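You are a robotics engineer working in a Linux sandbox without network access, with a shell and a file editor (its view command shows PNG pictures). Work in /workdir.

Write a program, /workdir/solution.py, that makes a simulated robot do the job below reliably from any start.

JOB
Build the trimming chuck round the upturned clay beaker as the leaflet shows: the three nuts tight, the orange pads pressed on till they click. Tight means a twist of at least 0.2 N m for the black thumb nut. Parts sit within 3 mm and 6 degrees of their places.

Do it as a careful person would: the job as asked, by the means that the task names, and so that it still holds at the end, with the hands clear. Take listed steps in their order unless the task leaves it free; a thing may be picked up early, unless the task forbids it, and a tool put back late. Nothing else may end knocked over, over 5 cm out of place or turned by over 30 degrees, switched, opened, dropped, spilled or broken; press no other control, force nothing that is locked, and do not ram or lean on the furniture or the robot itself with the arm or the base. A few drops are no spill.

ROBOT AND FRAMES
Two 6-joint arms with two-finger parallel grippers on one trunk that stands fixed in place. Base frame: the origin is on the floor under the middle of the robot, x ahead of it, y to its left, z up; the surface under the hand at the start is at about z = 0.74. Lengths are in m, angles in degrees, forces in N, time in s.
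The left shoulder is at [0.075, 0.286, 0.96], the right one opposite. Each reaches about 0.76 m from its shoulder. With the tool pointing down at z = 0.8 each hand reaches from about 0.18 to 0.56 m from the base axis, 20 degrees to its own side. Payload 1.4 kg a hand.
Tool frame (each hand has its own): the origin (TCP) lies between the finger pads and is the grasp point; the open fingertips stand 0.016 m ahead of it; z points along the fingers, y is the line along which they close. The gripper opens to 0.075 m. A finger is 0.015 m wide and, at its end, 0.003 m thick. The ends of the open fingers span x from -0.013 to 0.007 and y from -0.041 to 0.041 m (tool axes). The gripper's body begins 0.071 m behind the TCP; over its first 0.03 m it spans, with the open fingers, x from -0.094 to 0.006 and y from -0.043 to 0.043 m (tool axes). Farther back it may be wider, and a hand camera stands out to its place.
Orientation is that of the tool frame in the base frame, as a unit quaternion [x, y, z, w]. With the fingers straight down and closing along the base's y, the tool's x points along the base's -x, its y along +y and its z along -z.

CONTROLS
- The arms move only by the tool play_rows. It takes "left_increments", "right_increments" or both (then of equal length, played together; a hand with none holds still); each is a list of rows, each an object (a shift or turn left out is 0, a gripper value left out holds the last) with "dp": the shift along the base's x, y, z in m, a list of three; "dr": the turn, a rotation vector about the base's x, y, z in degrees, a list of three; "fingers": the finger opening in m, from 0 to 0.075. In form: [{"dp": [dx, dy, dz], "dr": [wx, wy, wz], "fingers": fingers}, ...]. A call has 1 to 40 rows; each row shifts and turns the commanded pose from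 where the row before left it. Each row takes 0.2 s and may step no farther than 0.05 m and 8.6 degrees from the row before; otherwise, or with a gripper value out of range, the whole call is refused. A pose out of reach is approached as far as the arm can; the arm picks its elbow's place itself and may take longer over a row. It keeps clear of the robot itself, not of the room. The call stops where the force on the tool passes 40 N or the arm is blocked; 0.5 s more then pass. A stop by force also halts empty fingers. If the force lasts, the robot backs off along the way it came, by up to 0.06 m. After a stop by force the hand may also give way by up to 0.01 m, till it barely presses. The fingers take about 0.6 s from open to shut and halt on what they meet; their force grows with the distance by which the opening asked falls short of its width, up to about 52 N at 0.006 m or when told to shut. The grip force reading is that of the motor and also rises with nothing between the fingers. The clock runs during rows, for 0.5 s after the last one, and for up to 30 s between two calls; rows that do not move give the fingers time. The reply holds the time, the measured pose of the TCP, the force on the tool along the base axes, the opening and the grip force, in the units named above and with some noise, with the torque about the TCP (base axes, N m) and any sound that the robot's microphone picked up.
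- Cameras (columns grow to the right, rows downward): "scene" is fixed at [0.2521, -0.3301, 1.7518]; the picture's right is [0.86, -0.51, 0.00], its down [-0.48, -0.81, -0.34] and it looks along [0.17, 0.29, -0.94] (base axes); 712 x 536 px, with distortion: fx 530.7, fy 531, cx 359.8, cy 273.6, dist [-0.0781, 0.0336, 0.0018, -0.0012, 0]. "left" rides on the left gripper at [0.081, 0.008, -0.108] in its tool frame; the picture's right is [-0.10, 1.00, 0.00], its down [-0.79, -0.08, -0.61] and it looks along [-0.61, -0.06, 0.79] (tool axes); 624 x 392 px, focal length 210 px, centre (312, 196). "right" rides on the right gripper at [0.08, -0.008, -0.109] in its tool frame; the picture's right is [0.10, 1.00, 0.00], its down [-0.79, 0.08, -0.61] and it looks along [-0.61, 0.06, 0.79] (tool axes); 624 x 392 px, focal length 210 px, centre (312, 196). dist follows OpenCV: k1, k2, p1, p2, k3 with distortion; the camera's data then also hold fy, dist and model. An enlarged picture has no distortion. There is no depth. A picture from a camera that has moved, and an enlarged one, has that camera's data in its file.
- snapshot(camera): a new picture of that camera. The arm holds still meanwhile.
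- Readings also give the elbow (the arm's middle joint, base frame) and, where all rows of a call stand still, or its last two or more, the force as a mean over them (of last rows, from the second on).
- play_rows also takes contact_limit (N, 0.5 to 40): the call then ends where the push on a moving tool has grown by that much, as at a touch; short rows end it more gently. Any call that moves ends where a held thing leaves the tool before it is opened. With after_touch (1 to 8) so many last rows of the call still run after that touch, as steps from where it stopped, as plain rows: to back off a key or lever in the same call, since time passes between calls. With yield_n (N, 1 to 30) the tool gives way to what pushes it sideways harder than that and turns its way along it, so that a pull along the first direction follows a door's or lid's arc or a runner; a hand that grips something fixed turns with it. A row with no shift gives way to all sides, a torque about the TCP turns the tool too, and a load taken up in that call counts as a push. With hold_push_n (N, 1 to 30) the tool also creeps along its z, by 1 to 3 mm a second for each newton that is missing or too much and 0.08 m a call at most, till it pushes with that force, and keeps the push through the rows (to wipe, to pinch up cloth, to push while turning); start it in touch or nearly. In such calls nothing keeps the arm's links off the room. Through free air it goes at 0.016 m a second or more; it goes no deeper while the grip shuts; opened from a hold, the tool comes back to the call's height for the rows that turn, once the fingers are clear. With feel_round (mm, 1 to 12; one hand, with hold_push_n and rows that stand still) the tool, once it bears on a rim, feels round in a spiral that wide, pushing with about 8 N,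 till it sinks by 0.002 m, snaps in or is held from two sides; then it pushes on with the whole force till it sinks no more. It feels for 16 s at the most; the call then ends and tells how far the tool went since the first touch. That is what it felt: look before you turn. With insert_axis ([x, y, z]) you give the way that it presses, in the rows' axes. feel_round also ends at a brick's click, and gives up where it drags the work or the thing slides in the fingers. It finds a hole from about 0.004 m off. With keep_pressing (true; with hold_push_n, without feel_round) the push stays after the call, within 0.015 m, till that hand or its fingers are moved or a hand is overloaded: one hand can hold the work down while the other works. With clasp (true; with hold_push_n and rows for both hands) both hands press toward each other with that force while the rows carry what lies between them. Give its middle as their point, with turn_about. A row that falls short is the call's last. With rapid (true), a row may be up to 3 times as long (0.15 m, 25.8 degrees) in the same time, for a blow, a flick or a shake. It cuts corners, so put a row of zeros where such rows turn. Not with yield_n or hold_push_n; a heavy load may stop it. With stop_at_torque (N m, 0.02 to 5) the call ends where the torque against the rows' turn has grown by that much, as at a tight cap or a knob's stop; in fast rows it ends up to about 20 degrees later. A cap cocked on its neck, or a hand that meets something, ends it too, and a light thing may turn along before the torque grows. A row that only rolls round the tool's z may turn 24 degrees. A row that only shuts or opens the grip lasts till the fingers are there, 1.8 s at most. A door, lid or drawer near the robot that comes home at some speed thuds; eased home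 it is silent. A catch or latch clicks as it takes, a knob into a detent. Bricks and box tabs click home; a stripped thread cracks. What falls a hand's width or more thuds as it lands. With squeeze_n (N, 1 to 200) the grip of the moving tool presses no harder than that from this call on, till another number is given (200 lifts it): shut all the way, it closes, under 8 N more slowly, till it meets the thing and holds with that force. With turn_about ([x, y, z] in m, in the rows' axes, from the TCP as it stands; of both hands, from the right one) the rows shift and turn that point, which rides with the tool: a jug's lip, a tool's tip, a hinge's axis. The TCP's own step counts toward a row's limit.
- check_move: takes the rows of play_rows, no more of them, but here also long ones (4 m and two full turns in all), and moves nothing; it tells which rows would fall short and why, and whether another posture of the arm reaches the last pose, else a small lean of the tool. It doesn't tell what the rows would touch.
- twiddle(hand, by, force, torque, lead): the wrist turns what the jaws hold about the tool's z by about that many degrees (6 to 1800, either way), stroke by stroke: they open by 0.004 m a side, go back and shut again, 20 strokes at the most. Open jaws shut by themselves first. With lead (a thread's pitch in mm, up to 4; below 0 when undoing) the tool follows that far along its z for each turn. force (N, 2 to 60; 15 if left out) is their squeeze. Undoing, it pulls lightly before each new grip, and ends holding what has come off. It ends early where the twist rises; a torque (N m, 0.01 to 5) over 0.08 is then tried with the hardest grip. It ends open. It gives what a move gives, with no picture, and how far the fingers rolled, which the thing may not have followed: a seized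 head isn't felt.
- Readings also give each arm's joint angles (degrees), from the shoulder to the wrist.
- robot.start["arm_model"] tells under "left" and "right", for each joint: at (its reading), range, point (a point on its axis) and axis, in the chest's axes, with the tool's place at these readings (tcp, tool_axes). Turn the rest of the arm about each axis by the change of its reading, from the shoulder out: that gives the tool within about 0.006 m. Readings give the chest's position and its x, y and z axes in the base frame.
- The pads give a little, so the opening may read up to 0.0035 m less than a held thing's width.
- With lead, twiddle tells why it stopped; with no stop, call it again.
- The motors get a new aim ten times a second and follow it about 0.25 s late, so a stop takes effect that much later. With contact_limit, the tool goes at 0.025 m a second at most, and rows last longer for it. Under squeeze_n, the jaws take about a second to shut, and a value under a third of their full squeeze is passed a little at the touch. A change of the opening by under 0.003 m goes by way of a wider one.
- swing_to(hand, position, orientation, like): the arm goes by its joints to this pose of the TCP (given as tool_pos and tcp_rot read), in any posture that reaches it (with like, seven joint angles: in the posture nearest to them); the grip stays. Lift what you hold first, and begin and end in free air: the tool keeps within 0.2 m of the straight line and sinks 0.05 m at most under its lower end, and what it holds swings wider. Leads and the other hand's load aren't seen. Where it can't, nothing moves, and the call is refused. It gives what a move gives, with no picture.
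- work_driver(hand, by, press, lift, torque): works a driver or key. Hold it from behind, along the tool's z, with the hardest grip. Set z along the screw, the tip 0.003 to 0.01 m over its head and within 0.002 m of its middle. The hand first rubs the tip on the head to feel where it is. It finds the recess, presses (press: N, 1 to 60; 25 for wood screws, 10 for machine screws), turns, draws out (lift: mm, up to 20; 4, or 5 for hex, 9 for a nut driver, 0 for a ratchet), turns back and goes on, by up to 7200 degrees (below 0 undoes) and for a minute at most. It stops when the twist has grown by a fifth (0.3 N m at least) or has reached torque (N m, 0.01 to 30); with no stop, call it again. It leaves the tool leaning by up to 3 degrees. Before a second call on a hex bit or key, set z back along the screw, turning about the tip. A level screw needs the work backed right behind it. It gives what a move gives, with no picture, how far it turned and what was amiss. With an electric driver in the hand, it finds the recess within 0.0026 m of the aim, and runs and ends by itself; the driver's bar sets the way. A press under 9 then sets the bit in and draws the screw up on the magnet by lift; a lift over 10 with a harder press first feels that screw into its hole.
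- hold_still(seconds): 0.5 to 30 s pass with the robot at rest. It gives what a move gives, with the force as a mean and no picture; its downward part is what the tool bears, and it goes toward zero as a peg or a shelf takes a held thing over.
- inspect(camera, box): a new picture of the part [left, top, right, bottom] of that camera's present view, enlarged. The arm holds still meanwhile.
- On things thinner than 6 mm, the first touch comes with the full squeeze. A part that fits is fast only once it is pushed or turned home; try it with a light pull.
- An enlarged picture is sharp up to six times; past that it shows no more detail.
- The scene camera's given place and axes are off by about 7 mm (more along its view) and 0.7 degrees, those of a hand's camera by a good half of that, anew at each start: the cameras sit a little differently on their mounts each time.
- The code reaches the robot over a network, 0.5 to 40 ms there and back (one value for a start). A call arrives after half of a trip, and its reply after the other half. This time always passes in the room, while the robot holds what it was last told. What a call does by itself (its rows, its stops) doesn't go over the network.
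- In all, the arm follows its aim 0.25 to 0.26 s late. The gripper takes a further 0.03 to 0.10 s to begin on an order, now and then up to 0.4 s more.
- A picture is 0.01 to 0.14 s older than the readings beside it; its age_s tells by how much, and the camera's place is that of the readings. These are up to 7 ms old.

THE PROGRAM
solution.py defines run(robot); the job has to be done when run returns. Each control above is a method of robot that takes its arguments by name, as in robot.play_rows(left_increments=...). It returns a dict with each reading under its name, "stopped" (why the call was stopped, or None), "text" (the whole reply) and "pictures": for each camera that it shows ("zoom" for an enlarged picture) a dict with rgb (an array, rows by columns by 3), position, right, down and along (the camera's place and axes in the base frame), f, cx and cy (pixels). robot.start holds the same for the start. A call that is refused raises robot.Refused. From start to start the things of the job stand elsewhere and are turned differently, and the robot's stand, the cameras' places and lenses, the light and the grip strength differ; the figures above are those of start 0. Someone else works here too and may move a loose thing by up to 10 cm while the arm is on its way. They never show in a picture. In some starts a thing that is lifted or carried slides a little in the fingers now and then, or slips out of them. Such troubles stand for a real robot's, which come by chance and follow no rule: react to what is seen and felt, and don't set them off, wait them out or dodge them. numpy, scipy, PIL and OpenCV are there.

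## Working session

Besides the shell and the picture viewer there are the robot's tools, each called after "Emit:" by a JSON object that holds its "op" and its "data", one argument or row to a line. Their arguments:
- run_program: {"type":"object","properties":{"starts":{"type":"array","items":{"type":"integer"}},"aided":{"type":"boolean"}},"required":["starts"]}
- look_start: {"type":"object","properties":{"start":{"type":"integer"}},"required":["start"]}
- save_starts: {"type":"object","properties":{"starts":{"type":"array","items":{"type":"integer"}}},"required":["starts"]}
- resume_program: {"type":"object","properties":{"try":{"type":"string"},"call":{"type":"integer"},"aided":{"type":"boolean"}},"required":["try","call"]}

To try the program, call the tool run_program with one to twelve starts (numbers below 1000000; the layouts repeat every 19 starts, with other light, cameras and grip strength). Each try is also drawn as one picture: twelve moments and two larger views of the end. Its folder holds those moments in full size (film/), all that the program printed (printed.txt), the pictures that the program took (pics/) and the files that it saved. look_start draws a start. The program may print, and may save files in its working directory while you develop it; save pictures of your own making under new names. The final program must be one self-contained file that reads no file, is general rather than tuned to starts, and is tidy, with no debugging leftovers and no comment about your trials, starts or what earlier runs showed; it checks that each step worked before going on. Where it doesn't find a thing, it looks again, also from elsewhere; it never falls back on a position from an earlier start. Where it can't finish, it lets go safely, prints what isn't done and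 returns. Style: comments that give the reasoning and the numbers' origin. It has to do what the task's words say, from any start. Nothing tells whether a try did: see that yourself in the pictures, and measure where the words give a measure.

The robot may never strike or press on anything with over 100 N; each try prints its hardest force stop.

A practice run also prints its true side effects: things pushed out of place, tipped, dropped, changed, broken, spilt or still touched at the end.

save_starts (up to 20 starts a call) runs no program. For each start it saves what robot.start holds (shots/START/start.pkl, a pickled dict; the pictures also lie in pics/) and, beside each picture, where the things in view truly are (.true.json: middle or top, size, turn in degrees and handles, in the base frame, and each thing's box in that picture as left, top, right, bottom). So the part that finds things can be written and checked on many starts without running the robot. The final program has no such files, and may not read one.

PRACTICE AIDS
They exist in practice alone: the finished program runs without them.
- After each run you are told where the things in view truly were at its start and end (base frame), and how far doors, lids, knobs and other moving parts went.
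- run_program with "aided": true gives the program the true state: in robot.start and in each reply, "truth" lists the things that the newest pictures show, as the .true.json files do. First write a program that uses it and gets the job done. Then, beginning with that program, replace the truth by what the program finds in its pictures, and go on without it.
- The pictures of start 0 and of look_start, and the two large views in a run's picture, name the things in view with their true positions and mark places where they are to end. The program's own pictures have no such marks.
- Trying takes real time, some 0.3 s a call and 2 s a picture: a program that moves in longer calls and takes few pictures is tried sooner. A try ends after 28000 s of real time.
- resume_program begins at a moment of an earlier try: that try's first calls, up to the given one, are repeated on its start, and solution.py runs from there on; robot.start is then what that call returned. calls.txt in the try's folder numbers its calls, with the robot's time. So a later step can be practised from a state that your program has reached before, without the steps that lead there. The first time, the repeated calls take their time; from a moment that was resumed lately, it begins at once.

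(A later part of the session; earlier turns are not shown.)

```bash
cd /workdir && sed -n 420,900p solution.py
```

```text
    def pairing(sighting):
        wanted = shifts.get(sighting)
        if wanted is None:
            return np.zeros(sighting.count), np.zeros(sighting.count)
        return sighting.normals @ wanted - sighting.moved(), np.full(sighting.count, 0.3 / sighting.count)

    shifts = {}
    for sighting in sightings:
        sighting.trace(spacing=6.0)
        if sighting.count >= 8:
            shift, score = best_shift(sighting, int(min(3 * sighting.blur() + 6, 200)))
            if score > 0.25:
                shifts[sighting] = shift
    for _ in range(2):
        solve(sightings, pairing)


def best_shift(sighting, reach):
    """The picture shift (pixels) that lays a shape best on edges running its way, and how well."""
    sighting.trace(spacing=6.0)
    if sighting.count < 8:
        return np.zeros(2), 0.0
    normals = sighting.normals
    field = np.pad(sighting.picture.grain, ((reach, reach), (reach, reach), (0, 0)))
    wanted = np.c_[normals[:, 0] ** 2 - normals[:, 1] ** 2, 2 * normals.prod(1)].astype(np.float32)
    score = np.zeros((2 * reach + 1, 2 * reach + 1), np.float32)
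    for (x, y), way in zip(sighting.pixels.round().astype(int), wanted):
        score += field[y:y + 2 * reach + 1, x:x + 2 * reach + 1] @ way
    y, x = np.unravel_index(score.argmax(), score.shape)
    return np.array([x, y]) - reach, float(score.max()) / sighting.count


# ---------------------------------------------------------------- the parts and the hand
# Sizes are the kit's own, in millimetres, taken from enlarged pictures of each part.
# A part's origin is the middle of its underside; the slider's lies under its socket,
# with x running to its stud hole. The plate's origin is the middle of its face.

TABLE = 0.74
PLATE_FACE = TABLE + 36 * MM
PLATE_RADIUS = 112 * MM
STUD_CIRCLE = 92.6 * MM
STUD_HEIGHT = 24 * MM
RAIL_HEIGHT = 4 * MM
SLIDER_SPAN = 42.4 * MM     # from the socket to the stud hole
SLIDER_BAR = 11.8 * MM
SOCKET_MOUTH = 22 * MM
SOCKET_FLOOR = 4 * MM
PIN_HOLE = 14 * MM          # depth of the plate's centre hole
RACK_HOLES = [frame((x * MM, 0, 5 * MM)) for x in (-66, -22, 22, 66)]
RACK_DEPTH = 20 * MM
ROD_COLLAR = 59 * MM        # top of the collar, on which the pad comes to rest
SLOTS = [upright(0, 0, 0, k * 120 * DEG) for k in range(3)]


def plate_shape():
    shape = Shape().turned([(112, -15.5), (112, 0)], [0, 1]).hole(6.6, 0)
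    for slot in SLOTS:
        for side in (-1, 1):
            shape.block((62.7, 106.9), (12.5 * side, 16.5 * side), (0, 4), slot)
        shape.turned([(2.9, 0), (2.9, 23), (1.9, 24)], [2], slot @ frame((STUD_CIRCLE, 0, 0)))
    return shape


def rack_shape():
    shape = Shape().block((-82, 82), (-20, 20), (0, 25))
    for hole in RACK_HOLES:
        shape.hole(4.4, 20, hole)
    return shape


SHAPES = {
    "plate": plate_shape(),
    "slider": Shape().turned([(10.6, 0), (10.6, 20.7), (9.1, 22.2)], [0, 1, 2]).hole(5.2, 22.2)
                     .block((9.2, 56.2), (-11.9, 11.9), (0, 11.6))
                     .hole(3.6, 11.6, frame((SLIDER_SPAN, 0, 0))),
    "nut": Shape().turned([(7, 0), (7, 3), (13.3, 3), (13.6, 4), (13.6, 13), (13, 14)], [2, 5]).hole(3.4, 14),
    "pin": Shape().turned([(5, 0), (6, 1), (6, 45), (5, 46)], [1, 2, 3]),
    "cone": Shape().turned([(29.6, 0), (29.6, 10), (21.1, 24)], [0, 2]).hole(6.3, 24),
    "beaker": Shape().turned([(35.7, 0), (26.6, 103), (26.1, 105)], [0, 2]),
    "rod": Shape().turned([(3, 0), (4, 1), (4, 55), (7.5, 55), (7.5, 59), (4, 59), (4, 71), (3, 72)],
                          [1, 3, 4, 6, 7]),
    "pad": Shape().turned([(17, 0), (19, 2), (19, 16), (17, 18)], [0, 1, 2, 3]),
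    "spinner": Shape().turned([(21, 0), (21, 5), (10, 7.5), (10, 18), (8.5, 19.4)], [0, 1, 2, 4]),
    "rack": rack_shape(),
}

# How each part is held: width between the fingers, height of the fingertips over its
# underside (mm), and squeeze (N). The tips stay above whatever the part is set into or
# between; the damp clay gets a light grip.
GRIPS = {
    "slider": (21.2, 13.5, 200), "nut": (27.0, 3.5, 200), "pin": (12.0, 29.0, 200),
    "cone": (59.2, 3.0, 200), "beaker": (58.0, 72.0, 40), "rod": (8.0, 60.5, 200),
    "pad": (38.0, 4.0, 200), "spinner": (20.0, 9.0, 200),
}
# Close by the beaker the fingers need more room, so there these parts may also be held less
# deeply: so many millimetres higher, and so many nearer to the fingertips.
PLAIN = (0, 0)
SHALLOW_GRIPS = {"rod": [(3, 0)], "pad": [(6.5, 0), (6.5, 4), (6.5, 7)]}
# A part that drops may come to rest rolled over by one of these angles (degrees). The first is
# how it lies on the open table, the rod on its collar; the rod may also lean on something.
TOPPLED = {"slider": (90, -90), "nut": (90,), "pin": (90,), "beaker": (95,), "pad": (90,),
           "rod": (86.3, 40, 62, 115)}
# To get it out of a corner, a slender part that lies may be held nearer to its foot.
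LOW_GRIPS = {"pin": [(-12, 0), (-24, 0)], "rod": [(-30, 0), (-42, 0), (-56, 0)]}
# Let go of at this slant (degrees), half of what would tip it over, a stout part drops on its foot.
SLANTS = {"slider": 28, "nut": 28, "pad": 30, "beaker": 15}
WIDE_OPEN = 0.075
RELEASE = 4 * MM    # how far each finger stands off a part that has been let go
PAD_MIDDLE = np.array([-1.5, 0, 7]) * MM    # tool frame: the middle of the fingers' narrow ends
FINGER_ENDS = np.array([[6.5, 0, 16], [-5, 0, 16]]) * MM
# A finger's sections from its tip back: tool z, far edge's x, thickness.
FINGER = [(16, -5, 2.6), (-13, -27, 7.7), (-46, -58, 21), (-59, -94, 25), (-73, -94, 25)]


def finger_outline():
    """The edges of the open fingers that the hand's own camera sees against the room."""
    shape = Shape()
    inner = [(-5, 0, 14), (-8.7, 0, 10), (-16.1, 0, 2), (-21.6, 0, -6), (-26.3, 0, -14)]
    outer = [(6, 2.5, 14), (6, 3.4, 10), (6, 7.7, -14), (6, 21, -46)]
    for side in (-1, 1):
        for edge in ([(4, 0, 14)] + inner, outer):
            points = (np.array(edge) * MM + [0, WIDE_OPEN / 2, 0]) * [1, side, 1]
            shape.lines += list(zip(points, points[1:]))
    return shape


@functools.lru_cache(None)
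def hand_solids(opening_mm, side):
    """Fingers, gripper body, wrist, camera and camera stalk, in the tool frame."""
    pieces = [[(x, sign * (opening_mm / 2 + y), z) for z, far, thick in ends
               for x in (6.5, far) for y in (0, thick)]
              for sign in (-1, 1) for ends in zip(FINGER, FINGER[1:])]
    across = 9 if side == "left" else -9
    cube = corners((-13, 13), (-13, 13), (-13, 13)) @ rot([0, -37.7 * DEG, 0]).T
    pieces += [corners((-94, 6), (-46, 46), (-97, -71)),
               np.r_[ring(31, -95, 8), ring(36, -135, 8), ring(36, -205, 8)] + [-44, 0, 0],
               cube + [91.5, across, -124],
               corners((-15, 85), (0, across), (-133, -121))]
    return [Convex(np.array(piece) * MM) for piece in pieces]


def skin(solids, step):
    """Points about a step apart on the solids' surfaces."""
    found = []
    for solid in solids:
        for corner in solid.points[ConvexHull(solid.points).simplices]:
            n = int(norm(corner - np.roll(corner, 1, 0)).max() / step * 1.5) + 1
            i, j = np.tril_indices(n + 1)
            found.append(np.c_[n - i, j, i - j] / n @ corner)
    points = np.concatenate(found)
    cells = (points / step).round() @ [1, 1e3, 1e6]
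    thinned = points[np.unique(cells, return_index=True)[1]]
    return np.concatenate([thinned] + [s.points for s in solids if len(s.points) <= 16])


@functools.lru_cache(None)
def hand_skin(opening_mm, side):
    solids = hand_solids(opening_mm, side)
    return np.r_[skin([solids[0], solids[4]], 4 * MM), skin(solids, 11 * MM)]


@functools.lru_cache(None)
def part_skin(kind, step):
    return skin(SHAPES[kind].solids, step)


class Thing:
    """A part, where it is believed to be, and how sure that is."""

    def __init__(self, kind, pose, spread=None):
        self.kind, self.pose, self.spread = kind, pose, spread
        self.shape = SHAPES[kind]
        self.fitted = False     # built into the chuck
        self.watched = False    # the scene camera has seen it where it is believed to be

    @property
    def place(self):
        return self.pose[:3, 3]

    @property
    def middle(self):
        return carry(self.pose, self.shape.middle)

    @property
    def fallen(self):
        return tilt(self.pose) > 20 * DEG

    def overlap(self, tool):
        """How far the fingertips at that tool pose are below its top."""
        return carry(self.pose, self.shape.points)[:, 2].max() - carry(tool, FINGER_ENDS)[:, 2].min()


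def resting(kind, axes):
    """The pose of a part that is turned that way and rests on a level, its middle over the origin."""
    shape = SHAPES[kind]
    return frame([*-(axes @ shape.middle)[:2], -(shape.points @ axes[2]).min()], axes)


def tool_axes(azimuth, pitch, roll=0.0):
    """Fingers pointing down, leant by pitch toward azimuth, then rolled about themselves."""
    return rot(UP * azimuth) @ rot([0, -pitch, 0]) @ np.diag([-1.0, 1, -1]) @ rot(UP * roll)


def open_for(kind, spare=7 * MM):
    """The opening that leaves that much on each side of a part."""
    return min(GRIPS[kind][0] * MM + 2 * spare, WIDE_OPEN)


def azimuth_of(tool):
    return np.arctan2(-tool[..., 0, 1], tool[..., 1, 1])


def grip_pose(kind, pose, azimuth, pitch, depth=PLAIN):
    """The tool pose that holds an upright part, plainly with its axis through the middle of the pads."""
    axes = tool_axes(azimuth, pitch)
    position = pose[:3, 3] - axes @ PAD_MIDDLE - depth[1] * MM * rot(UP * azimuth)[:, 0]
    position[2] = pose[2, 3] + (GRIPS[kind][1] + depth[0]) * MM - (FINGER_ENDS @ axes[2]).min()
    return frame(position, axes)


def fallen_grip(kind, pose, azimuth, pitch, depth):
    """The same for a part that lies or leans, with the fingers in line with it.

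    They come as near to its foot as they would if it stood, and 7 mm past its axis where the
    table allows.
    """
    axis = pose[:3, 2]
    ahead = np.arctan2(axis[1], axis[0])
    axes = tool_axes(ahead + np.pi * (np.cos(azimuth - ahead) < 0), pitch)
    across = unit(UP - axis[2] * axis)
    ends = np.r_[FINGER_ENDS, np.array([[6.5, 0, 4], [-14, 0, 4]]) * MM] @ axes.T
    position = (pose[:3, 3] + axis * ((GRIPS[kind][1] + depth[0]) * MM - (ends @ axis).min())
                - across * (7 * MM + (ends @ across).min()))
    floor = carry(pose, SHAPES[kind].points)[:, 2].min()
    position[2] = max(position[2], floor + 1.7 * MM - ends[:, 2].min())
    return frame(position, axes)


def rake_pose(thing, angle, slope):
    """Where a slider lies on its side to draw a part toward angle with the top face of its bar.

    The bar slopes down to just over the table, or over the part's flange.
    """
    width, tips, _ = GRIPS[thing.kind]
    way = rot(UP * angle)[:, 0]
    along = rot(way * slope) @ np.cross(way, UP)
    axes = np.c_[along, np.cross(way, along), way]
    low = tips if tips < 15 else 3      # a tall part is pushed at its foot
    height = low + 12 * abs(np.cos(slope)) + 2 * np.sin(slope)
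    end = UP * height - way * width / 2 + along * [1, 1, 0] * 14 * abs(np.cos(slope)) ** 0.5
    return frame(thing.place + end * MM - axes @ [54 * MM, 0, SLIDER_BAR], axes)


# ---------------------------------------------------------------- the arms

class Trouble(Exception):
    """A step did not work out; the text says how."""


class Linkage:
    """Closed-form kinematics of one arm, from the lengths in the robot's own arm model."""

    def __init__(self, model, chest):
        used = [0, 1, 3, 4, 5, 6]   # the model's third joint does not exist on this arm
        points = np.array(model["point"])[used] + chest
        axes = unit(np.array(model["axis"])[used])
        self.limits = np.array(model["range"])[used] * DEG
        self.base = points[0] * [1, 1, 0]
        out = unit((points[3] - self.base) * [1, 1, 0])
        tool = frame(np.array(model["tcp"]) + chest, np.array(model["tool_axes"]).T)
        wrist = points[4] + axes[4] * ((points[5] - points[4]) @ axes[4])
        self.wrist = carry(inverse(tool), wrist)
        self.shoulder = np.array([(points[1] - self.base) @ out, points[1][2]])
        self.links = norm(np.diff([*points[1:4], wrist], axis=0))
        # The readings of the model's own pose fix the zero and the sense of every joint.
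        across = np.cross(UP, out)
        self.sense = np.sign([axes[0] @ UP, *(axes[1:4] @ across), axes[4] @ out,
                              axes[5] @ tool[:3, 2]])
        self.zero = 0.0
        self.zero = np.array(model["at"])[used] * DEG - self.solve(tool)[0]

    def solve(self, poses):
        """Joint angles for tool poses, with the joints' points and axes and the spare reach."""
        z, y = poses[..., :3, 2], poses[..., :3, 1]
        wrist = poses[..., :3, :3] @ self.wrist + poses[..., :3, 3]
        out = unit((wrist - self.base) * [1, 1, 0])
        across = np.cross(UP, out)

        def dot(a, b):
            return (a * b).sum(-1)

        def in_plane(angle):
            return np.sin(angle)[..., None] * out + np.cos(angle)[..., None] * UP

        last = unit(z - dot(z, across)[..., None] * across)
        shoulder = self.base + self.shoulder[0] * out + self.shoulder[1] * UP
        fourth = wrist - self.links[2] * last
        line = fourth - shoulder
        upper, fore, span = self.links[0], self.links[1], norm(line)
        bend = np.arccos(np.clip((span ** 2 - upper ** 2 - fore ** 2) / (2 * upper * fore), -1, 1))
        lift = (np.arctan2(dot(line, out), line[..., 2])
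                - np.arctan2(fore * np.sin(bend), upper + fore * np.cos(bend)))
        dip = np.pi - np.arctan2(dot(last, out), -last[..., 2])
        swivel = np.cross(last, across)
        side = np.cross(swivel, z)
        angles = np.stack([np.arctan2(out[..., 1], out[..., 0]), lift, bend, dip - lift - bend,
                           np.arcsin(dot(z, across)),
                           np.arctan2(dot(np.cross(side, y), z), dot(side, y))], -1)
        points = [self.base + 0 * out, shoulder, shoulder + upper * in_plane(lift), fourth, wrist, wrist]
        axes = [UP + 0 * out, across, across, across, swivel, z]
        return (angles * self.sense + self.zero, np.stack(points, -2), np.stack(axes, -2),
                upper + fore - span)

    def turned(self, pose, change):
        """Where the tool gets to from a pose when the joints turn by that much."""
        _, points, axes, _ = self.solve(pose)
        for point, turn in zip(points[::-1], (axes * (change * self.sense)[:, None])[::-1]):
            pose = frame(point, rot(turn)) @ frame(-point) @ pose
        return pose

    def limb(self, poses):
        """The arm's middle line, from the shoulder to the motor that stands out from the wrist."""
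        _, points, axes, _ = self.solve(poses)
        return np.concatenate([points[..., 1:5, :], points[..., 4:5, :] + 0.075 * axes[..., 4:5, :]], -2)

    def room(self, poses):
        """How far inside the workspace poses lie (m); a degree of a joint counts as 2 mm."""
        angles, _, _, spare = self.solve(poses)
        inside = np.minimum(angles - self.limits[:, 0], self.limits[:, 1] - angles)
        inside[..., 2] = self.limits[2, 1] - angles[..., 2]    # a straight elbow is in spare
        return np.minimum(spare, inside.min(-1) / DEG * 2 * MM)


class Arm:
    """One arm: its commands, and a Kalman filter on where its tool truly is.

    The tool's true pose differs from the reading by a shift and turn of the whole arm, an
    offset in each joint, sag in the three pitch joints, and a rest that changes with posture.
    """

    REST = doubt(1.2, 0.35)
    # Sized by the stated errors: a centimetre for the whole, degrees in the wrist.
    UNKNOWN = block_diag(doubt((12, 12, 4), (0.3, 0.3, 0.7)),
                         np.diag((np.array([0.7, 0.7, 1, 2, 2, 2, 1.5, 2, 6]) * DEG) ** 2), REST)

    def __init__(self, robot, side):
        self.robot, self.side, self.outward = robot, side, 1 if side == "left" else -1
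        start = robot.start
        self.linkage = Linkage(start["arm_model"][side], np.array(start["chest position"]))
        self.error, self.covariance = np.zeros(21), self.UNKNOWN.copy()
        self.angles = None
        self.take(start)
        self.command = self.reading
        self.given_mount = inverse(self.reading) @ Picture(start["pictures"][side]).given
        self.mount = self.given_mount
        self.held = self.grip = self.grip_spread = None
        self.heard_click = self.calibrated = False

    def take(self, reply):
        side = self.side
        self.opening = reply[side + "_gripper_width"]
        self.torque = np.array(reply[side + "_ft_torque"])
        self.note(frame(reply[side + "_tool_pos"],
                        Rotation.from_quat(reply[side + "_tcp_rot"]).as_matrix()))

    def note(self, reading):
        """Take in a new reading; the more the joints moved, the less the old rest says."""
        angles = self.linkage.solve(reading)[0]
        if self.angles is not None:
            kept = np.r_[np.ones(15), np.full(6, np.exp(-norm(angles - self.angles) / (25 * DEG)))]
            self.error *= kept
            self.covariance *= np.outer(kept, kept)
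            self.covariance[15:, 15:] += self.REST * (1 - kept[-1] ** 2)
        self.reading, self.angles = reading, angles

    def effect(self, reading):
        """How each entry of the error nudges the tool at that reading (or those readings)."""
        angles, points, axes, _ = self.linkage.solve(reading)
        tip = reading[..., None, :3, 3]
        joints = np.concatenate([np.cross(axes, tip - points), axes], -1)
        whole = np.eye(6) + np.zeros_like(joints)
        whole[..., 3:, :3] = np.cross(np.eye(3), tip - points[..., 1:2, :])
        weight = (points[..., 4:5, :] + tip) / 2
        levers = (np.cross(UP, weight - points[..., 1:4, :]) * axes[..., 1:2, :]).sum(-1)
        kept = np.exp(-norm(angles - self.angles) / (25 * DEG))[..., None, None]
        rows = [whole, joints, joints[..., 1:4, :] * levers[..., None], kept * np.eye(6)]
        return np.concatenate(rows, -2).swapaxes(-1, -2)

    @property
    def pose(self):
        return nudged(self.reading, self.effect(self.reading) @ self.error)

    @property
    def spread(self):
        effect = self.effect(self.reading)
        return effect @ self.covariance @ effect.T

    def learn(self, tool):
        """Fold a fit of the tool's pose, begun from pose and spread, into the filter."""
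        gain = self.covariance @ self.effect(self.reading).T @ np.linalg.inv(tool.doubt)
        self.error += gain @ gap(tool.local, tool.guess)
        self.covariance -= gain @ (tool.doubt - tool.spread) @ gain.T
        self.covariance[15:, 15:] += doubt(0.1, 0.03)   # readings are steady to 0.1 mm

    def as_read(self, pose):
        """The reading at which the tool will truly be at that pose."""
        reading = pose
        for _ in range(2):
            reading = nudged(pose, -self.effect(reading) @ self.error)
        return reading

    def roughly_as_read(self, poses):
        """The same for many poses at once, good enough to judge their reach."""
        poses = np.array(poses)
        step = self.effect(poses) @ self.error
        turn = Rotation.from_rotvec(-step[..., 3:].reshape(-1, 3)).as_matrix()
        poses[..., :3, 3] -= step[..., :3]
        poses[..., :3, :3] = turn.reshape(*poses.shape[:-2], 3, 3) @ poses[..., :3, :3]
        return poses

    def room(self, poses):
        return self.linkage.room(self.roughly_as_read(poses))

    def solids(self, opening=None):
        return hand_solids(round((self.opening if opening is None else opening) / MM), self.side)

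    def skin(self, opening=None):
        opening = self.opening if opening is None else opening
        return hand_skin(2 * round(opening / MM / 2), self.side)

    def bearing(self, place):
        """Direction and distance of a place from the arm's base."""
        way = np.asarray(place)[..., :2] - self.linkage.base[:2]
        return np.arctan2(way[..., 1], way[..., 0]), norm(way)

    def steps(self, start, end):
        """The way from one command to the next, halved until each step is fit for a row.

        The straighter the arm, the faster its elbow swings for a given gain in reach, and the hand
        can then take seconds to settle, unseen by the readings. So the last of the reach is used
        up gently: at 10 mm to spare the elbow opens by under a degree a row.
        """
        step = gap(end, start)
        before, after = 0.16 / np.maximum(self.linkage.solve(np.array([start, end]))[3], 5 * MM)
        if max(norm(step[:3]) / 0.049, norm(step[3:]) / (8.5 * DEG), after - before) <= 1:
            return [step]
        middle = nudged(start, step / 2)
        return self.steps(start, middle) + self.steps(middle, end)

    def play(self, commands, fingers=None, **options):
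        """Send command poses (as read), one a row; whether the arm went through them all."""
        grip = {} if fingers is None else {"fingers": float(np.clip(fingers, 0, WIDE_OPEN))}
        rows = [{"dp": step[:3].tolist(), "dr": (step[3:] / DEG).tolist(), **grip}
                for ends in zip([self.command, *commands], commands) for step in self.steps(*ends)]
        for first in range(0, len(rows), 40):
            reply = self.robot.play_rows(**{self.side + "_increments": rows[first:first + 40]},
                                         **options)
            self.take(reply)
            self.heard_click |= bool(re.search("heard.*(snap|click)", reply["text"]))
            if reply["stopped"] or "out of reach" in reply["text"]:
                # The controller has dropped the rest and goes on from where the tool got to.
                self.command = self.reading
                return False
        self.command = commands[-1]
        return True

    def reach_for(self, poses, fingers=None, **options):
        """Go through true poses; a last row of rest lets the arm catch up."""
        commands = [self.as_read(pose) for pose in poses]
        return self.play(commands + commands[-1:], fingers, **options)

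    def follow(self, poses, fingers=None):
        """The same through free air, where the reading also tells what is truly commanded.

        Part of the lag is friction, which turns with the motion, so only a share is believed;
        least in height, where the lag has to tell a touch.
        """
        if not self.reach_for(poses, fingers):
            raise Trouble(f"the {self.side} arm was stopped on its way")
        self.command = nudged(self.command, self.lag * [0.4, 0.4, 0.15, 0.4, 0.4, 0.4])
```

```bash
cd /workdir && sed -n 900,1370p solution.py
```

```text
    def glide(self, pose, step=6 * MM, fingers=None):
        """A short straight move."""
        self.follow(between(self.pose, pose, step), fingers)

    @property
    def lag(self):
        return gap(self.reading, self.command)

    def set_fingers(self, opening, **options):
        self.play([self.command] * 2, opening, **options)


def between(start, end, step, turn=6 * DEG):
    """Poses along the straight way, the end included."""
    way = gap(end, start)
    count = int(max(norm(way[:3]) / step, norm(way[3:]) / turn)) + 1
    return [nudged(start, way * (i + 1) / count) for i in range(count)]


# ---------------------------------------------------------------- keeping clear of things

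class Relief:
    """Heights of all that stands on the table, swollen sideways by a series of margins."""

    CELL = 2 * MM
    CORNER = np.array([-0.3, -0.9])     # the map covers what the two arms can reach
    CELLS = (650, 950)
    LAYERS = 14

    def __init__(self, ground, things):
        height = ground.copy()
        for thing in things:
            points = carry(thing.pose, part_skin(thing.kind, 1.5 * MM))
            np.maximum.at(height.ravel(), self.cells(points), points[:, 2])
        layers = [height]
        for i in range(1, self.LAYERS):     # crosses and squares in turn add up to an octagon
            shape = cv2.MORPH_CROSS if i % 2 else cv2.MORPH_RECT
            layers.append(cv2.dilate(layers[-1], cv2.getStructuringElement(shape, (3, 3))))
        self.layers = np.stack(layers).reshape(self.LAYERS, -1)

    @classmethod
    def cells(cls, points):
        index = ((points[..., :2] - cls.CORNER) / cls.CELL + 0.5).astype(int)
        return np.ravel_multi_index(np.moveaxis(index, -1, 0), cls.CELLS, mode="clip")

    @classmethod
    def places(cls):
        return np.moveaxis(np.indices(cls.CELLS), 0, -1) * cls.CELL + cls.CORNER

    @classmethod
    def before_robot(cls):
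        """The cells that both arms work over."""
        x, y = np.moveaxis(cls.places(), -1, 0)
        return (x > 0.2) & (x < 0.65) & (np.abs(y) < 0.5)

    @classmethod
    def bare(cls, arms):
        """The table, the beam under the arms and their shoulders, with the controller's berth."""
        places = cls.places() - np.mean([arm.error[:2] for arm in arms], 0)
        beam = (places[..., 0] < 0.16) & (np.abs(places[..., 1]) < 0.447)
        shoulders = np.min([arm.bearing(places)[1] for arm in arms], 0) < 0.07
        return np.select([shoulders, beam], [1.0, 0.9], TABLE).astype(np.float32)

    def clearance(self, points):
        """Sideways room (m) of each set of points; below zero where they touch something."""
        cells, heights = self.cells(points), points[..., 2]
        sets, close = np.nonzero(self.layers[-1, cells] > heights)
        free = (self.layers[:, cells[sets, close]] <= heights[sets, close]).sum(0)
        layers = np.full(len(points), self.LAYERS)
        np.minimum.at(layers, sets, free)
        return (layers - 1) * self.CELL


def outline(arm, poses, opening=None, load=None):
    """Points on the hand, wrist, forearm and a held load, for each tool pose.

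    They are lowered by what a tilt of two degrees can do, so that the margin under the
    gripper's body is wider than that under the fingertips.
    """
    poses = np.asarray(poses)
    local = arm.skin(opening)
    if load is not None:
        local = np.r_[local, load]
    points = local @ poses[:, :3, :3].transpose(0, 2, 1) + poses[:, None, :3, 3]
    points[..., 2] -= 0.5 * MM + 0.035 * norm(local)
    across = arm.linkage.solve(poses)[2][:, 1, None] * 0.04     # half the width of the links
    spine = spread_along(arm.linkage.limb(poses)[:, 1:], 9) - 0.045 * UP
    return np.concatenate([points, spine, spine + across, spine - across], 1)


def spread_along(corners, count):
    """Points along each line that joins the corners, count to a piece."""
    shares = np.linspace(0, 1, count)[:, None]
    points = corners[:, :-1, None] * (1 - shares) + corners[:, 1:, None] * shares
    return points.reshape(len(corners), -1, 3)


def beads(arm, poses):
    """Centres of balls, some 5 cm in radius, that together hold the arm at each pose."""
    poses = np.asarray(poses)
    hand = np.r_[corners((-70, -10), (-25, 25), [-75]), [(-10, 0, -15), (-44, 0, -120), (70, 0, -120)]] * MM
    return np.concatenate([spread_along(arm.linkage.limb(poses), 6),
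                           hand @ poses[:, :3, :3].transpose(0, 2, 1) + poses[:, None, :3, 3]], 1)


def berth(arm, poses, other, other_poses=()):
    """Room (m) between the arm at each pose and the other, where that is and is about to be."""
    theirs = beads(other, [other.pose, *other_poses]).reshape(-1, 3)
    between_them = beads(arm, poses)[:, :, None] - theirs
    return norm(between_them).min((1, 2)) - 0.10


def pulled_in(arm, poses, spare=8 * MM):
    """The poses drawn toward the arm's base as far as needed to leave it some spare reach."""
    poses = np.array(poses)
    for _ in range(4):
        short = np.maximum(spare - arm.linkage.solve(arm.roughly_as_read(poses))[3], 0)
        poses[:, :2, 3] -= unit(poses[:, :2, 3] - arm.linkage.base[:2]) * short[:, None]
    return poses


def sweep(arm, start, end, step):
    """Poses from start to end, swinging level round the arm's base."""
    def polar(pose):
        bearing, radius = arm.bearing(pose[:3, 3])
        azimuth = azimuth_of(pose)
        lean = rot(-UP * azimuth) @ pose[:3, :3]
        return np.array([bearing, radius, pose[2, 3], bearing + wrap(azimuth - bearing)]), lean

    (first, lean), (last, final_lean) = polar(start), polar(end)
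    change, turn = last - first, rotvec(final_lean @ lean.T)
    length = norm(change[:3] * [max(first[1], last[1]), 1, 1])
    count = int(max(length / step, np.hypot(change[3], norm(turn)) / (7.5 * DEG))) + 1
    poses = []
    for share in np.arange(1, count + 1) / count:
        bearing, radius, height, azimuth = first + share * change
        position = arm.linkage.base + [radius * np.cos(bearing), radius * np.sin(bearing), height]
        poses.append(frame(position, rot(UP * azimuth) @ rot(turn * share) @ lean))
    return pulled_in(arm, poses)


def unwind(arm, start, end, step):
    """The same with each joint turning evenly, which is less level but keeps off the joints' stops."""
    first, last = arm.as_read(start), arm.as_read(end)
    change = arm.linkage.solve(last)[0] - arm.linkage.solve(first)[0]
    count = int(max(norm(change * [0.6, 0.5, 0.4, 0.2, 0.2, 0]) / step, norm(change) / (7.5 * DEG))) + 1
    readings = [arm.linkage.turned(first, change * (i + 1) / count) for i in range(count)]
    return [nudged(reading, arm.effect(reading) @ arm.error) for reading in readings]


def climb(arm, pose, clearance):
    """Poses that lead upward from a pose, swerving or leaning only where reach or room run out."""
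    def ease(poses):
        return np.minimum(arm.room(poses), 8 * MM), np.minimum(clearance(poses), 12 * MM)

    moves = np.array(list(itertools.product((-1, 0, 1), (-1, 0, 1), (0, 1), (-1, 0, 1))))
    worth = (3 * moves[:, 2] - 0.5 * norm(moves[:, [0, 1, 3]])) * MM - ~moves.any(1)
    (room,), (clear,) = ease([pose])
    for _ in range(40):
        options = [raised(pose, 15 * MM)]
        rooms, clears = ease(options)
        best = 0
        if rooms[0] < room or clears[0] < clear:
            options = [nudged(pose, np.r_[move[:3] * [7, 7, 12] * MM, pose[:3, 1] * move[3] * 3 * DEG])
                       for move in moves]
            rooms, clears = ease(options)
            allowed = (rooms >= min(room, 2 * MM)) & (clears >= min(clear, 4 * MM))
            best = np.where(allowed, worth + rooms + clears, -2).argmax()
        pose, room, clear = options[best], rooms[best], clears[best]
        yield pose


def route(arm, start, goal, relief, opening=None):
    """The lowest way up, across and down that keeps well clear of things, or None."""
    load = None if arm.held is None else carry(arm.grip, part_skin(arm.held.kind, 5 * MM))
    pace = 0.04 if load is None else 0.03

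    def clearance(poses, under=0.0):
        return relief.clearance(outline(arm, poses, opening, load) - under * UP)

    legs = [start], [goal]
    climbs = [climb(arm, leg[0], clearance) for leg in legs]
    for height in np.arange(min(start[2, 3], goal[2, 3]), 1.1, 15 * MM):
        for leg, onward in zip(legs, climbs):
            while leg[-1][2, 3] < height - 5 * MM and (pose := next(onward, None)) is not None:
                leg.append(pose)
        tops = [leg[-1] for leg in legs]
        swing = sweep if arm.room(sweep(arm, *tops, pace / 3)).min() >= 2 * MM else unwind
        across = swing(arm, *tops, pace / 3)
        # The arm trails its command and cuts corners, hence 15 mm under it and beside it.
        if clearance([tops[0], *across], 15 * MM).min() >= 15 * MM and arm.room(across).min() >= 2 * MM:
            return [*legs[0][1:], *swing(arm, *tops, pace), *legs[1][::-1]]
    return None


PITCHES = np.arange(-39, 67, 3) * DEG
TURN_STEP = 5 * DEG
AZIMUTHS = np.arange(72) * TURN_STEP


@functools.lru_cache(None)
def grip_table(kind, depth):
    """Tool poses on a part at the origin, for each pitch and azimuth."""
    return np.array([[grip_pose(kind, np.eye(4), azimuth, pitch, depth) for azimuth in AZIMUTHS]
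                     for pitch in PITCHES])


def fallen_grips(kind, pose):
    """Each (pitch, azimuth, depth) at which only the pads meet a lying part; the tool in its frame."""
    ahead = np.arctan2(pose[1, 2], pose[0, 2])
    hand, grips = hand_solids(round(GRIPS[kind][0] + 1.5), "left"), {}
    for pitch, azimuth, depth in itertools.product(PITCHES[::2], (ahead, ahead + np.pi),
                                                   [PLAIN, *LOW_GRIPS.get(kind, ())]):
        part = inverse(fallen_grip(kind, pose, azimuth, pitch, depth)) @ pose
        if all(solid.distance(carry(part, part_skin(kind, 1.5 * MM))).min() > 0 for solid in hand):
            grips[pitch, azimuth, depth] = inverse(part)
    return list(grips), np.reshape(list(grips.values()), (-1, 4, 4))


def awkwardness(arm, poses, relief, openings, rise=25 * MM, slack=0.0, view=True):
    """How awkward each tool pose is, to be reached from that far above (inf: impossible).

    A lean, a turned wrist, a stretched arm, a narrow gap and a blocked view each cost precision.
    """
    turn = wrap(azimuth_of(poses) - arm.bearing(poses[..., :3, 3])[0])
    pitch = np.arctan2(-poses[..., 2, 0], -poses[..., 2, 2])
    costs = np.abs(pitch - 12 * DEG) / (30 * DEG) + (turn / (70 * DEG)) ** 2
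    possible = arm.linkage.room(poses) > -25 * MM
    near = poses[possible]
    if len(near):
        above = near.copy()
        above[:, 2, 3] += rise
        room = np.minimum(arm.room(near), arm.room(above))
        extra = np.where(room < 2 * MM + slack, np.inf, 3 * np.exp(-np.abs(room) / (10 * MM)))
        reached = np.isfinite(extra)
        if reached.any():
            clear = np.min([relief.clearance(outline(arm, near[reached], o)) for o in openings], 0)
            extra[reached] += np.where(clear < MM + slack, np.inf, 6 * np.exp(-clear / (5 * MM)))
            sight = np.linspace(arm.mount[:3, 3], PAD_MIDDLE, 20)[:-3]
            sight = sight @ near[:, :3, :3].transpose(0, 2, 1) + near[:, None, :3, 3]
            extra += view * (relief.clearance(sight) < 8 * MM)
        costs[possible] += extra
    costs[~possible] = np.inf
    return costs


def grip_costs(arm, kind, place, relief, spare=7 * MM, lean=None, depth=PLAIN, **options):
    """The awkwardness of holding a part that stands (or leans) at place, for each pitch and azimuth."""
    openings = open_for(kind, spare), open_for(kind, 0)
    return awkwardness(arm, frame(place, lean) @ grip_table(kind, depth), relief, openings, **options)


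class Carry:
    """The best way to take a part from one place to another, for each turn it may be given.

    The pitch must be the same at both ends for the part to stay upright. Costs are
    tables by arm, pitch and azimuth; a round part may be turned by any amount.
    """

    def __init__(self, kind, here, there):
        turns = np.arange(len(AZIMUTHS))
        self.total = np.stack([here + np.roll(there, -turn, -1) for turn in turns])
        costs = self.total.min((1, 2, 3))
        self.turns = turns if kind == "slider" else np.full_like(turns, costs.argmin())
        self.costs = costs[self.turns]

    def choice(self, turn, arms):
        """The arm, the pitch, and the azimuths at the two ends."""
        turn = self.turns[turn]
        arm, pitch, azimuth = np.unravel_index(self.total[turn].argmin(), self.total.shape[1:])
        return arms[arm], PITCHES[pitch], AZIMUTHS[azimuth], AZIMUTHS[azimuth] + AZIMUTHS[turn]


def chained(first, second):
    """Costs of two carries in a row by total turn, and the first one's share of that turn."""
    table = np.stack([cost + np.roll(second, turn) for turn, cost in enumerate(first)])
    return table.min(0), table.argmin(0)


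# ---------------------------------------------------------------- looking

STANDING = doubt((4, 4, 0.2), (0.1, 0.1, 4))        # a loose part as the scene camera places it
TUMBLED = doubt(4, 8)                               # one that rests askew on other things
AFLOAT = doubt((30, 30, 15), (0.7, 0.7, 4))         # the plate, before any camera is tied to it
FRESH_GRIP = doubt(2, 3)
FOUND = 0.4     # share of a part's visible edges that a picture must bear out
GONE = 0.25     # and the share that bare table or a shadow may feign
RESTLESS = doubt(0.2, 0.3)      # what a held part may do between two looks
LOST = Arm.UNKNOWN / 4          # what is in doubt again once a hand has turned up out of place
JOLTS = np.arange(-30, 31, 10) * MM     # a fit finds its own way over some 5 mm

Fit = collections.namedtuple("Fit", "share lost seen tools scene poses")


class Eyes:
    """The three cameras, and joint fits of the hands and the parts to their pictures."""

    def __init__(self, robot, arms, things):
        self.robot, self.arms, self.things = robot, arms, things
        self.lenses = {name: robot.start["pictures"][name] for name in ("scene", "left", "right")}
        # The stated error of the scene camera, which is larger along its view.
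        self.scene = Picture(self.lenses["scene"]).given
        self.scene_spread = doubt((8, 8, 14), 0.8)
        self.laid_out = []  # the scene camera's views of the table before anything was touched
        self.mirages = []   # parts that were not to be had where they had been seen

    def trust(self, thing):
        """How much a sighting counts, given how often one like it has come to nothing."""
        return 0.75 ** sum(other.kind == thing.kind and norm(other.middle - thing.middle) < 12 * MM
                           and other.pose[:3, 2] @ thing.pose[:3, 2] > 0.96 for other in self.mirages)

    def camera(self, arm):
        return self.scene if arm is None else arm.pose @ arm.mount

    def view_past(self, arm, pose, places):
        """How far (m) the scene camera's line of sight to each place passes by an arm at a pose."""
        eye = self.scene[:3, 3]
        return norm(np.cross(beads(arm, [pose])[0] - eye, unit(places - eye)[..., None, :])).min(-1) - 0.055

    def in_view(self, places, margin):
        """Whether no arm comes between the scene camera and each place, give or take a margin."""
        return np.min([self.view_past(arm, arm.pose, places) for arm in self.arms], 0) > margin

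    def enlarge(self, name, box, scale=1):
        data = self.robot.inspect(camera=name, box=[int(round(v)) for v in box])["pictures"]["zoom"]
        rgb = cv2.resize(data["rgb"], None, fx=scale, fy=scale)
        return Picture({**data, "rgb": rgb, **{key: data[key] * scale for key in ("f", "cx", "cy")}})

    def shoot(self, arm, centre, radius):
        """A picture, by a hand's camera or else the scene's, of a ball that big round centre."""
        name = arm.side if arm else "scene"
        lens = self.lenses[name]
        size = np.array(lens["rgb"].shape[1::-1])
        local = carry(inverse(self.camera(arm)), centre)
        local[2] = max(local[2], 0.02)
        flat = local[:2] / local[2]
        k1, k2 = lens.get("dist", (0, 0))[:2]
        middle = flat * (1 + k1 * (flat @ flat) + k2 * (flat @ flat) ** 2) * lens["f"]
        # Enlarging past six times shows no more.
        half = size / 2 * np.clip(2 * radius / local[2] * lens["f"] / size[1], 1 / 6, 1)
        middle = np.clip(middle + [lens["cx"], lens["cy"]], half, size - half)
        picture = self.enlarge(name, [*(middle - half), *(middle + half)])
        picture.arm = arm
        if arm:
            arm.note(picture.given @ inverse(arm.given_mount))
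        return picture

    def calibrate(self, arm):
        """Find where the camera truly sits on its hand, from the outline of the open fingers."""
        arm.set_fingers(WIDE_OPEN)
        picture = self.enlarge(arm.side, [225, 140, 399, 250])
        arm.mount = arm.given_mount = inverse(arm.reading) @ picture.given
        fits = []
        for depth in np.arange(-9, 10, 3) * MM:     # a wrong scale would match one finger only
            camera = Unknown(arm.given_mount, doubt(4, 0.2))
            camera.local = shifted(camera.guess, camera.guess[:3, 2] * depth)
            fits.append(Sighting(picture, camera, finger_outline(), Unknown(np.eye(4))))
            align(fits[-1:])
            adjust(fits[-1:], (8, 5, 3, 1.5, 1))
        best = max(fits, key=lambda fit: fit.share)
        arm.mount = best.camera.local
        return best.share > 0.8

    def blockers(self, picture, poses, tools):
        """What may hide things in a picture, each as (owner, solids, pose, margin)."""
        found = [(thing, thing.shape.solids, unknown, 0.3 * MM) for thing, unknown in poses.items()]
        for arm in self.arms:
            if arm is picture.arm:
                found.append((arm, arm.solids()[:9], tools[arm], 1 * MM))
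            else:
                found.append((arm, arm.solids(), tools[arm], 2.5 * MM))
                joints = arm.linkage.limb(arm.pose)
                links = [Convex(np.concatenate([corners(*[(-0.045, 0.045)] * 3) + end for end in ends]))
                         for ends in zip(joints, joints[1:])]
                found.append((arm, links, Unknown(np.eye(4)), 0.0))
        return found

    def sightings(self, picture, camera, poses, tools, shown):
        """A sighting of each of the shown things that lies within the picture."""
        eye = camera.pose[:3, 3]

        def cone(solids, unknown):
            points = carry(unknown.pose, [solid.middle for solid in solids])
            middle = points.mean(0)
            reach = (norm(points - middle) + [solid.reach for solid in solids]).max() + 0.02
            return unit(middle - eye), np.arcsin(min(reach / norm(middle - eye), 1))

        def overlap(a, b):
            return np.arccos(np.clip(a[0] @ b[0], -1, 1)) < a[1] + b[1]

        middle, corner = unit(picture.rays(camera.pose, [picture.size / 2, (0, 0)]))
        view = middle, 1.3 * np.arccos(middle @ corner)
        blockers = [(b, cone(b[1], b[2])) for b in self.blockers(picture, poses, tools)]
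        found = {}
        for thing in shown:
            own = cone(thing.shape.solids, poses[thing])
            if overlap(own, view):
                near = [b for b, other in blockers
                        if b[0] is not thing and (b[0] in self.arms or overlap(own, other))]
                found[thing] = Sighting(picture, camera, thing.shape, poses[thing],
                                        lambda near=near: [(s, u.pose, g) for _, s, u, g in near])
        return found

    def fit(self, pictures, wanted, lost=None, jolt=0.0):
        """Fit the hands and the things to pictures; a lost hand sets out a jolt along its view."""
        tools = {arm: Unknown(arm.pose, arm.spread) for arm in self.arms}
        if lost:
            effect = lost.effect(lost.reading)
            tools[lost] = Unknown(lost.pose, lost.spread + effect @ LOST @ effect.T)
            tools[lost].local = shifted(lost.pose, self.camera(lost)[:3, 2] * jolt)
        scene = Unknown(self.scene, self.scene_spread)
        poses = {thing: Unknown(thing.pose, thing.spread) for thing in self.things}
        for arm in self.arms:
            if arm.held:
                poses[arm.held] = Unknown(arm.grip, arm.grip_spread + RESTLESS, tools[arm])
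        shown = [*wanted, *(t for t in self.things if t not in wanted and t.fitted)]
        cameras = {arm: Unknown(arm.mount, None, tools[arm]) for arm in self.arms} | {None: scene}
        seen = [self.sightings(p, cameras[p.arm], poses, tools, shown) for p in pictures]
        every = [sighting for group in seen for sighting in group.values()]
        if every:
            align([s for group in seen for thing, s in group.items() if thing in wanted] or every)
            adjust(every)
        share = sum(s.matched for s in every) / max(sum(s.count for s in every), 1)
        return Fit(share - 0.02 * bool(lost), lost, seen, tools, scene, {t: poses[t] for t in shown})

    def study(self, pictures, wanted, learn=True, thorough=False):
        """Fit the hands and the things to pictures just taken.

        Returns the share of each wanted thing's visible edges that was found (None if too
        few are visible). Only what was found is learnt from. Seen from a wrong distance, half
        of the edges can still be made to fit, so a thorough study tries other distances, too.
        """
        fits = [self.fit(pictures, wanted)]
        fits += [self.fit(pictures, wanted, picture.arm, jolt) for picture in pictures
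                 for jolt in JOLTS if thorough and picture.arm]
        _, lost, seen, tools, scene, poses = max(fits, key=by_score)
        shares = {}
        for thing in poses:
            own = [group[thing] for group in seen if thing in group]
            count = sum(s.count for s in own)
            shares[thing] = sum(s.matched for s in own) / count if count >= 12 else None
        if not learn or any(shares[thing] is not None and shares[thing] < FOUND for thing in wanted):
            return {thing: shares[thing] for thing in wanted}
        if lost:
            lost.covariance += LOST
        for arm in self.arms:
            if tools[arm].spread is not tools[arm].doubt:
                arm.learn(tools[arm])
        self.scene, self.scene_spread = scene.local, scene.spread + doubt(0.1, 0.01)
        for thing, unknown in poses.items():
            if unknown.doubt is not None and (shares[thing] or 0) >= FOUND:
                thing.pose = unknown.pose
                holder = next((arm for arm in self.arms if arm.held is thing), None)
                if holder:
                    holder.grip, holder.grip_spread = unknown.local, unknown.spread
                else:
                    # Half of the old doubt is kept, as one look shares its errors with the next.
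                    thing.spread = (unknown.spread + thing.spread) / 2
        return {thing: shares[thing] for thing in wanted}


# ---------------------------------------------------------------- surveying the table

# What the kit holds, large things first, so that each is struck from the view before smaller
# ones are sought.
KIT = {"plate": 1, "rack": 1, "rod": 3, "beaker": 1, "cone": 1, "slider": 3, "pad": 3,
       "spinner": 1, "nut": 3, "pin": 1}

# Colours as logarithms of their ratio to the table's, which cancels light and colour cast:
# ranges of brightness, of red over green and of green over blue. Steel has no colour of its own.
```

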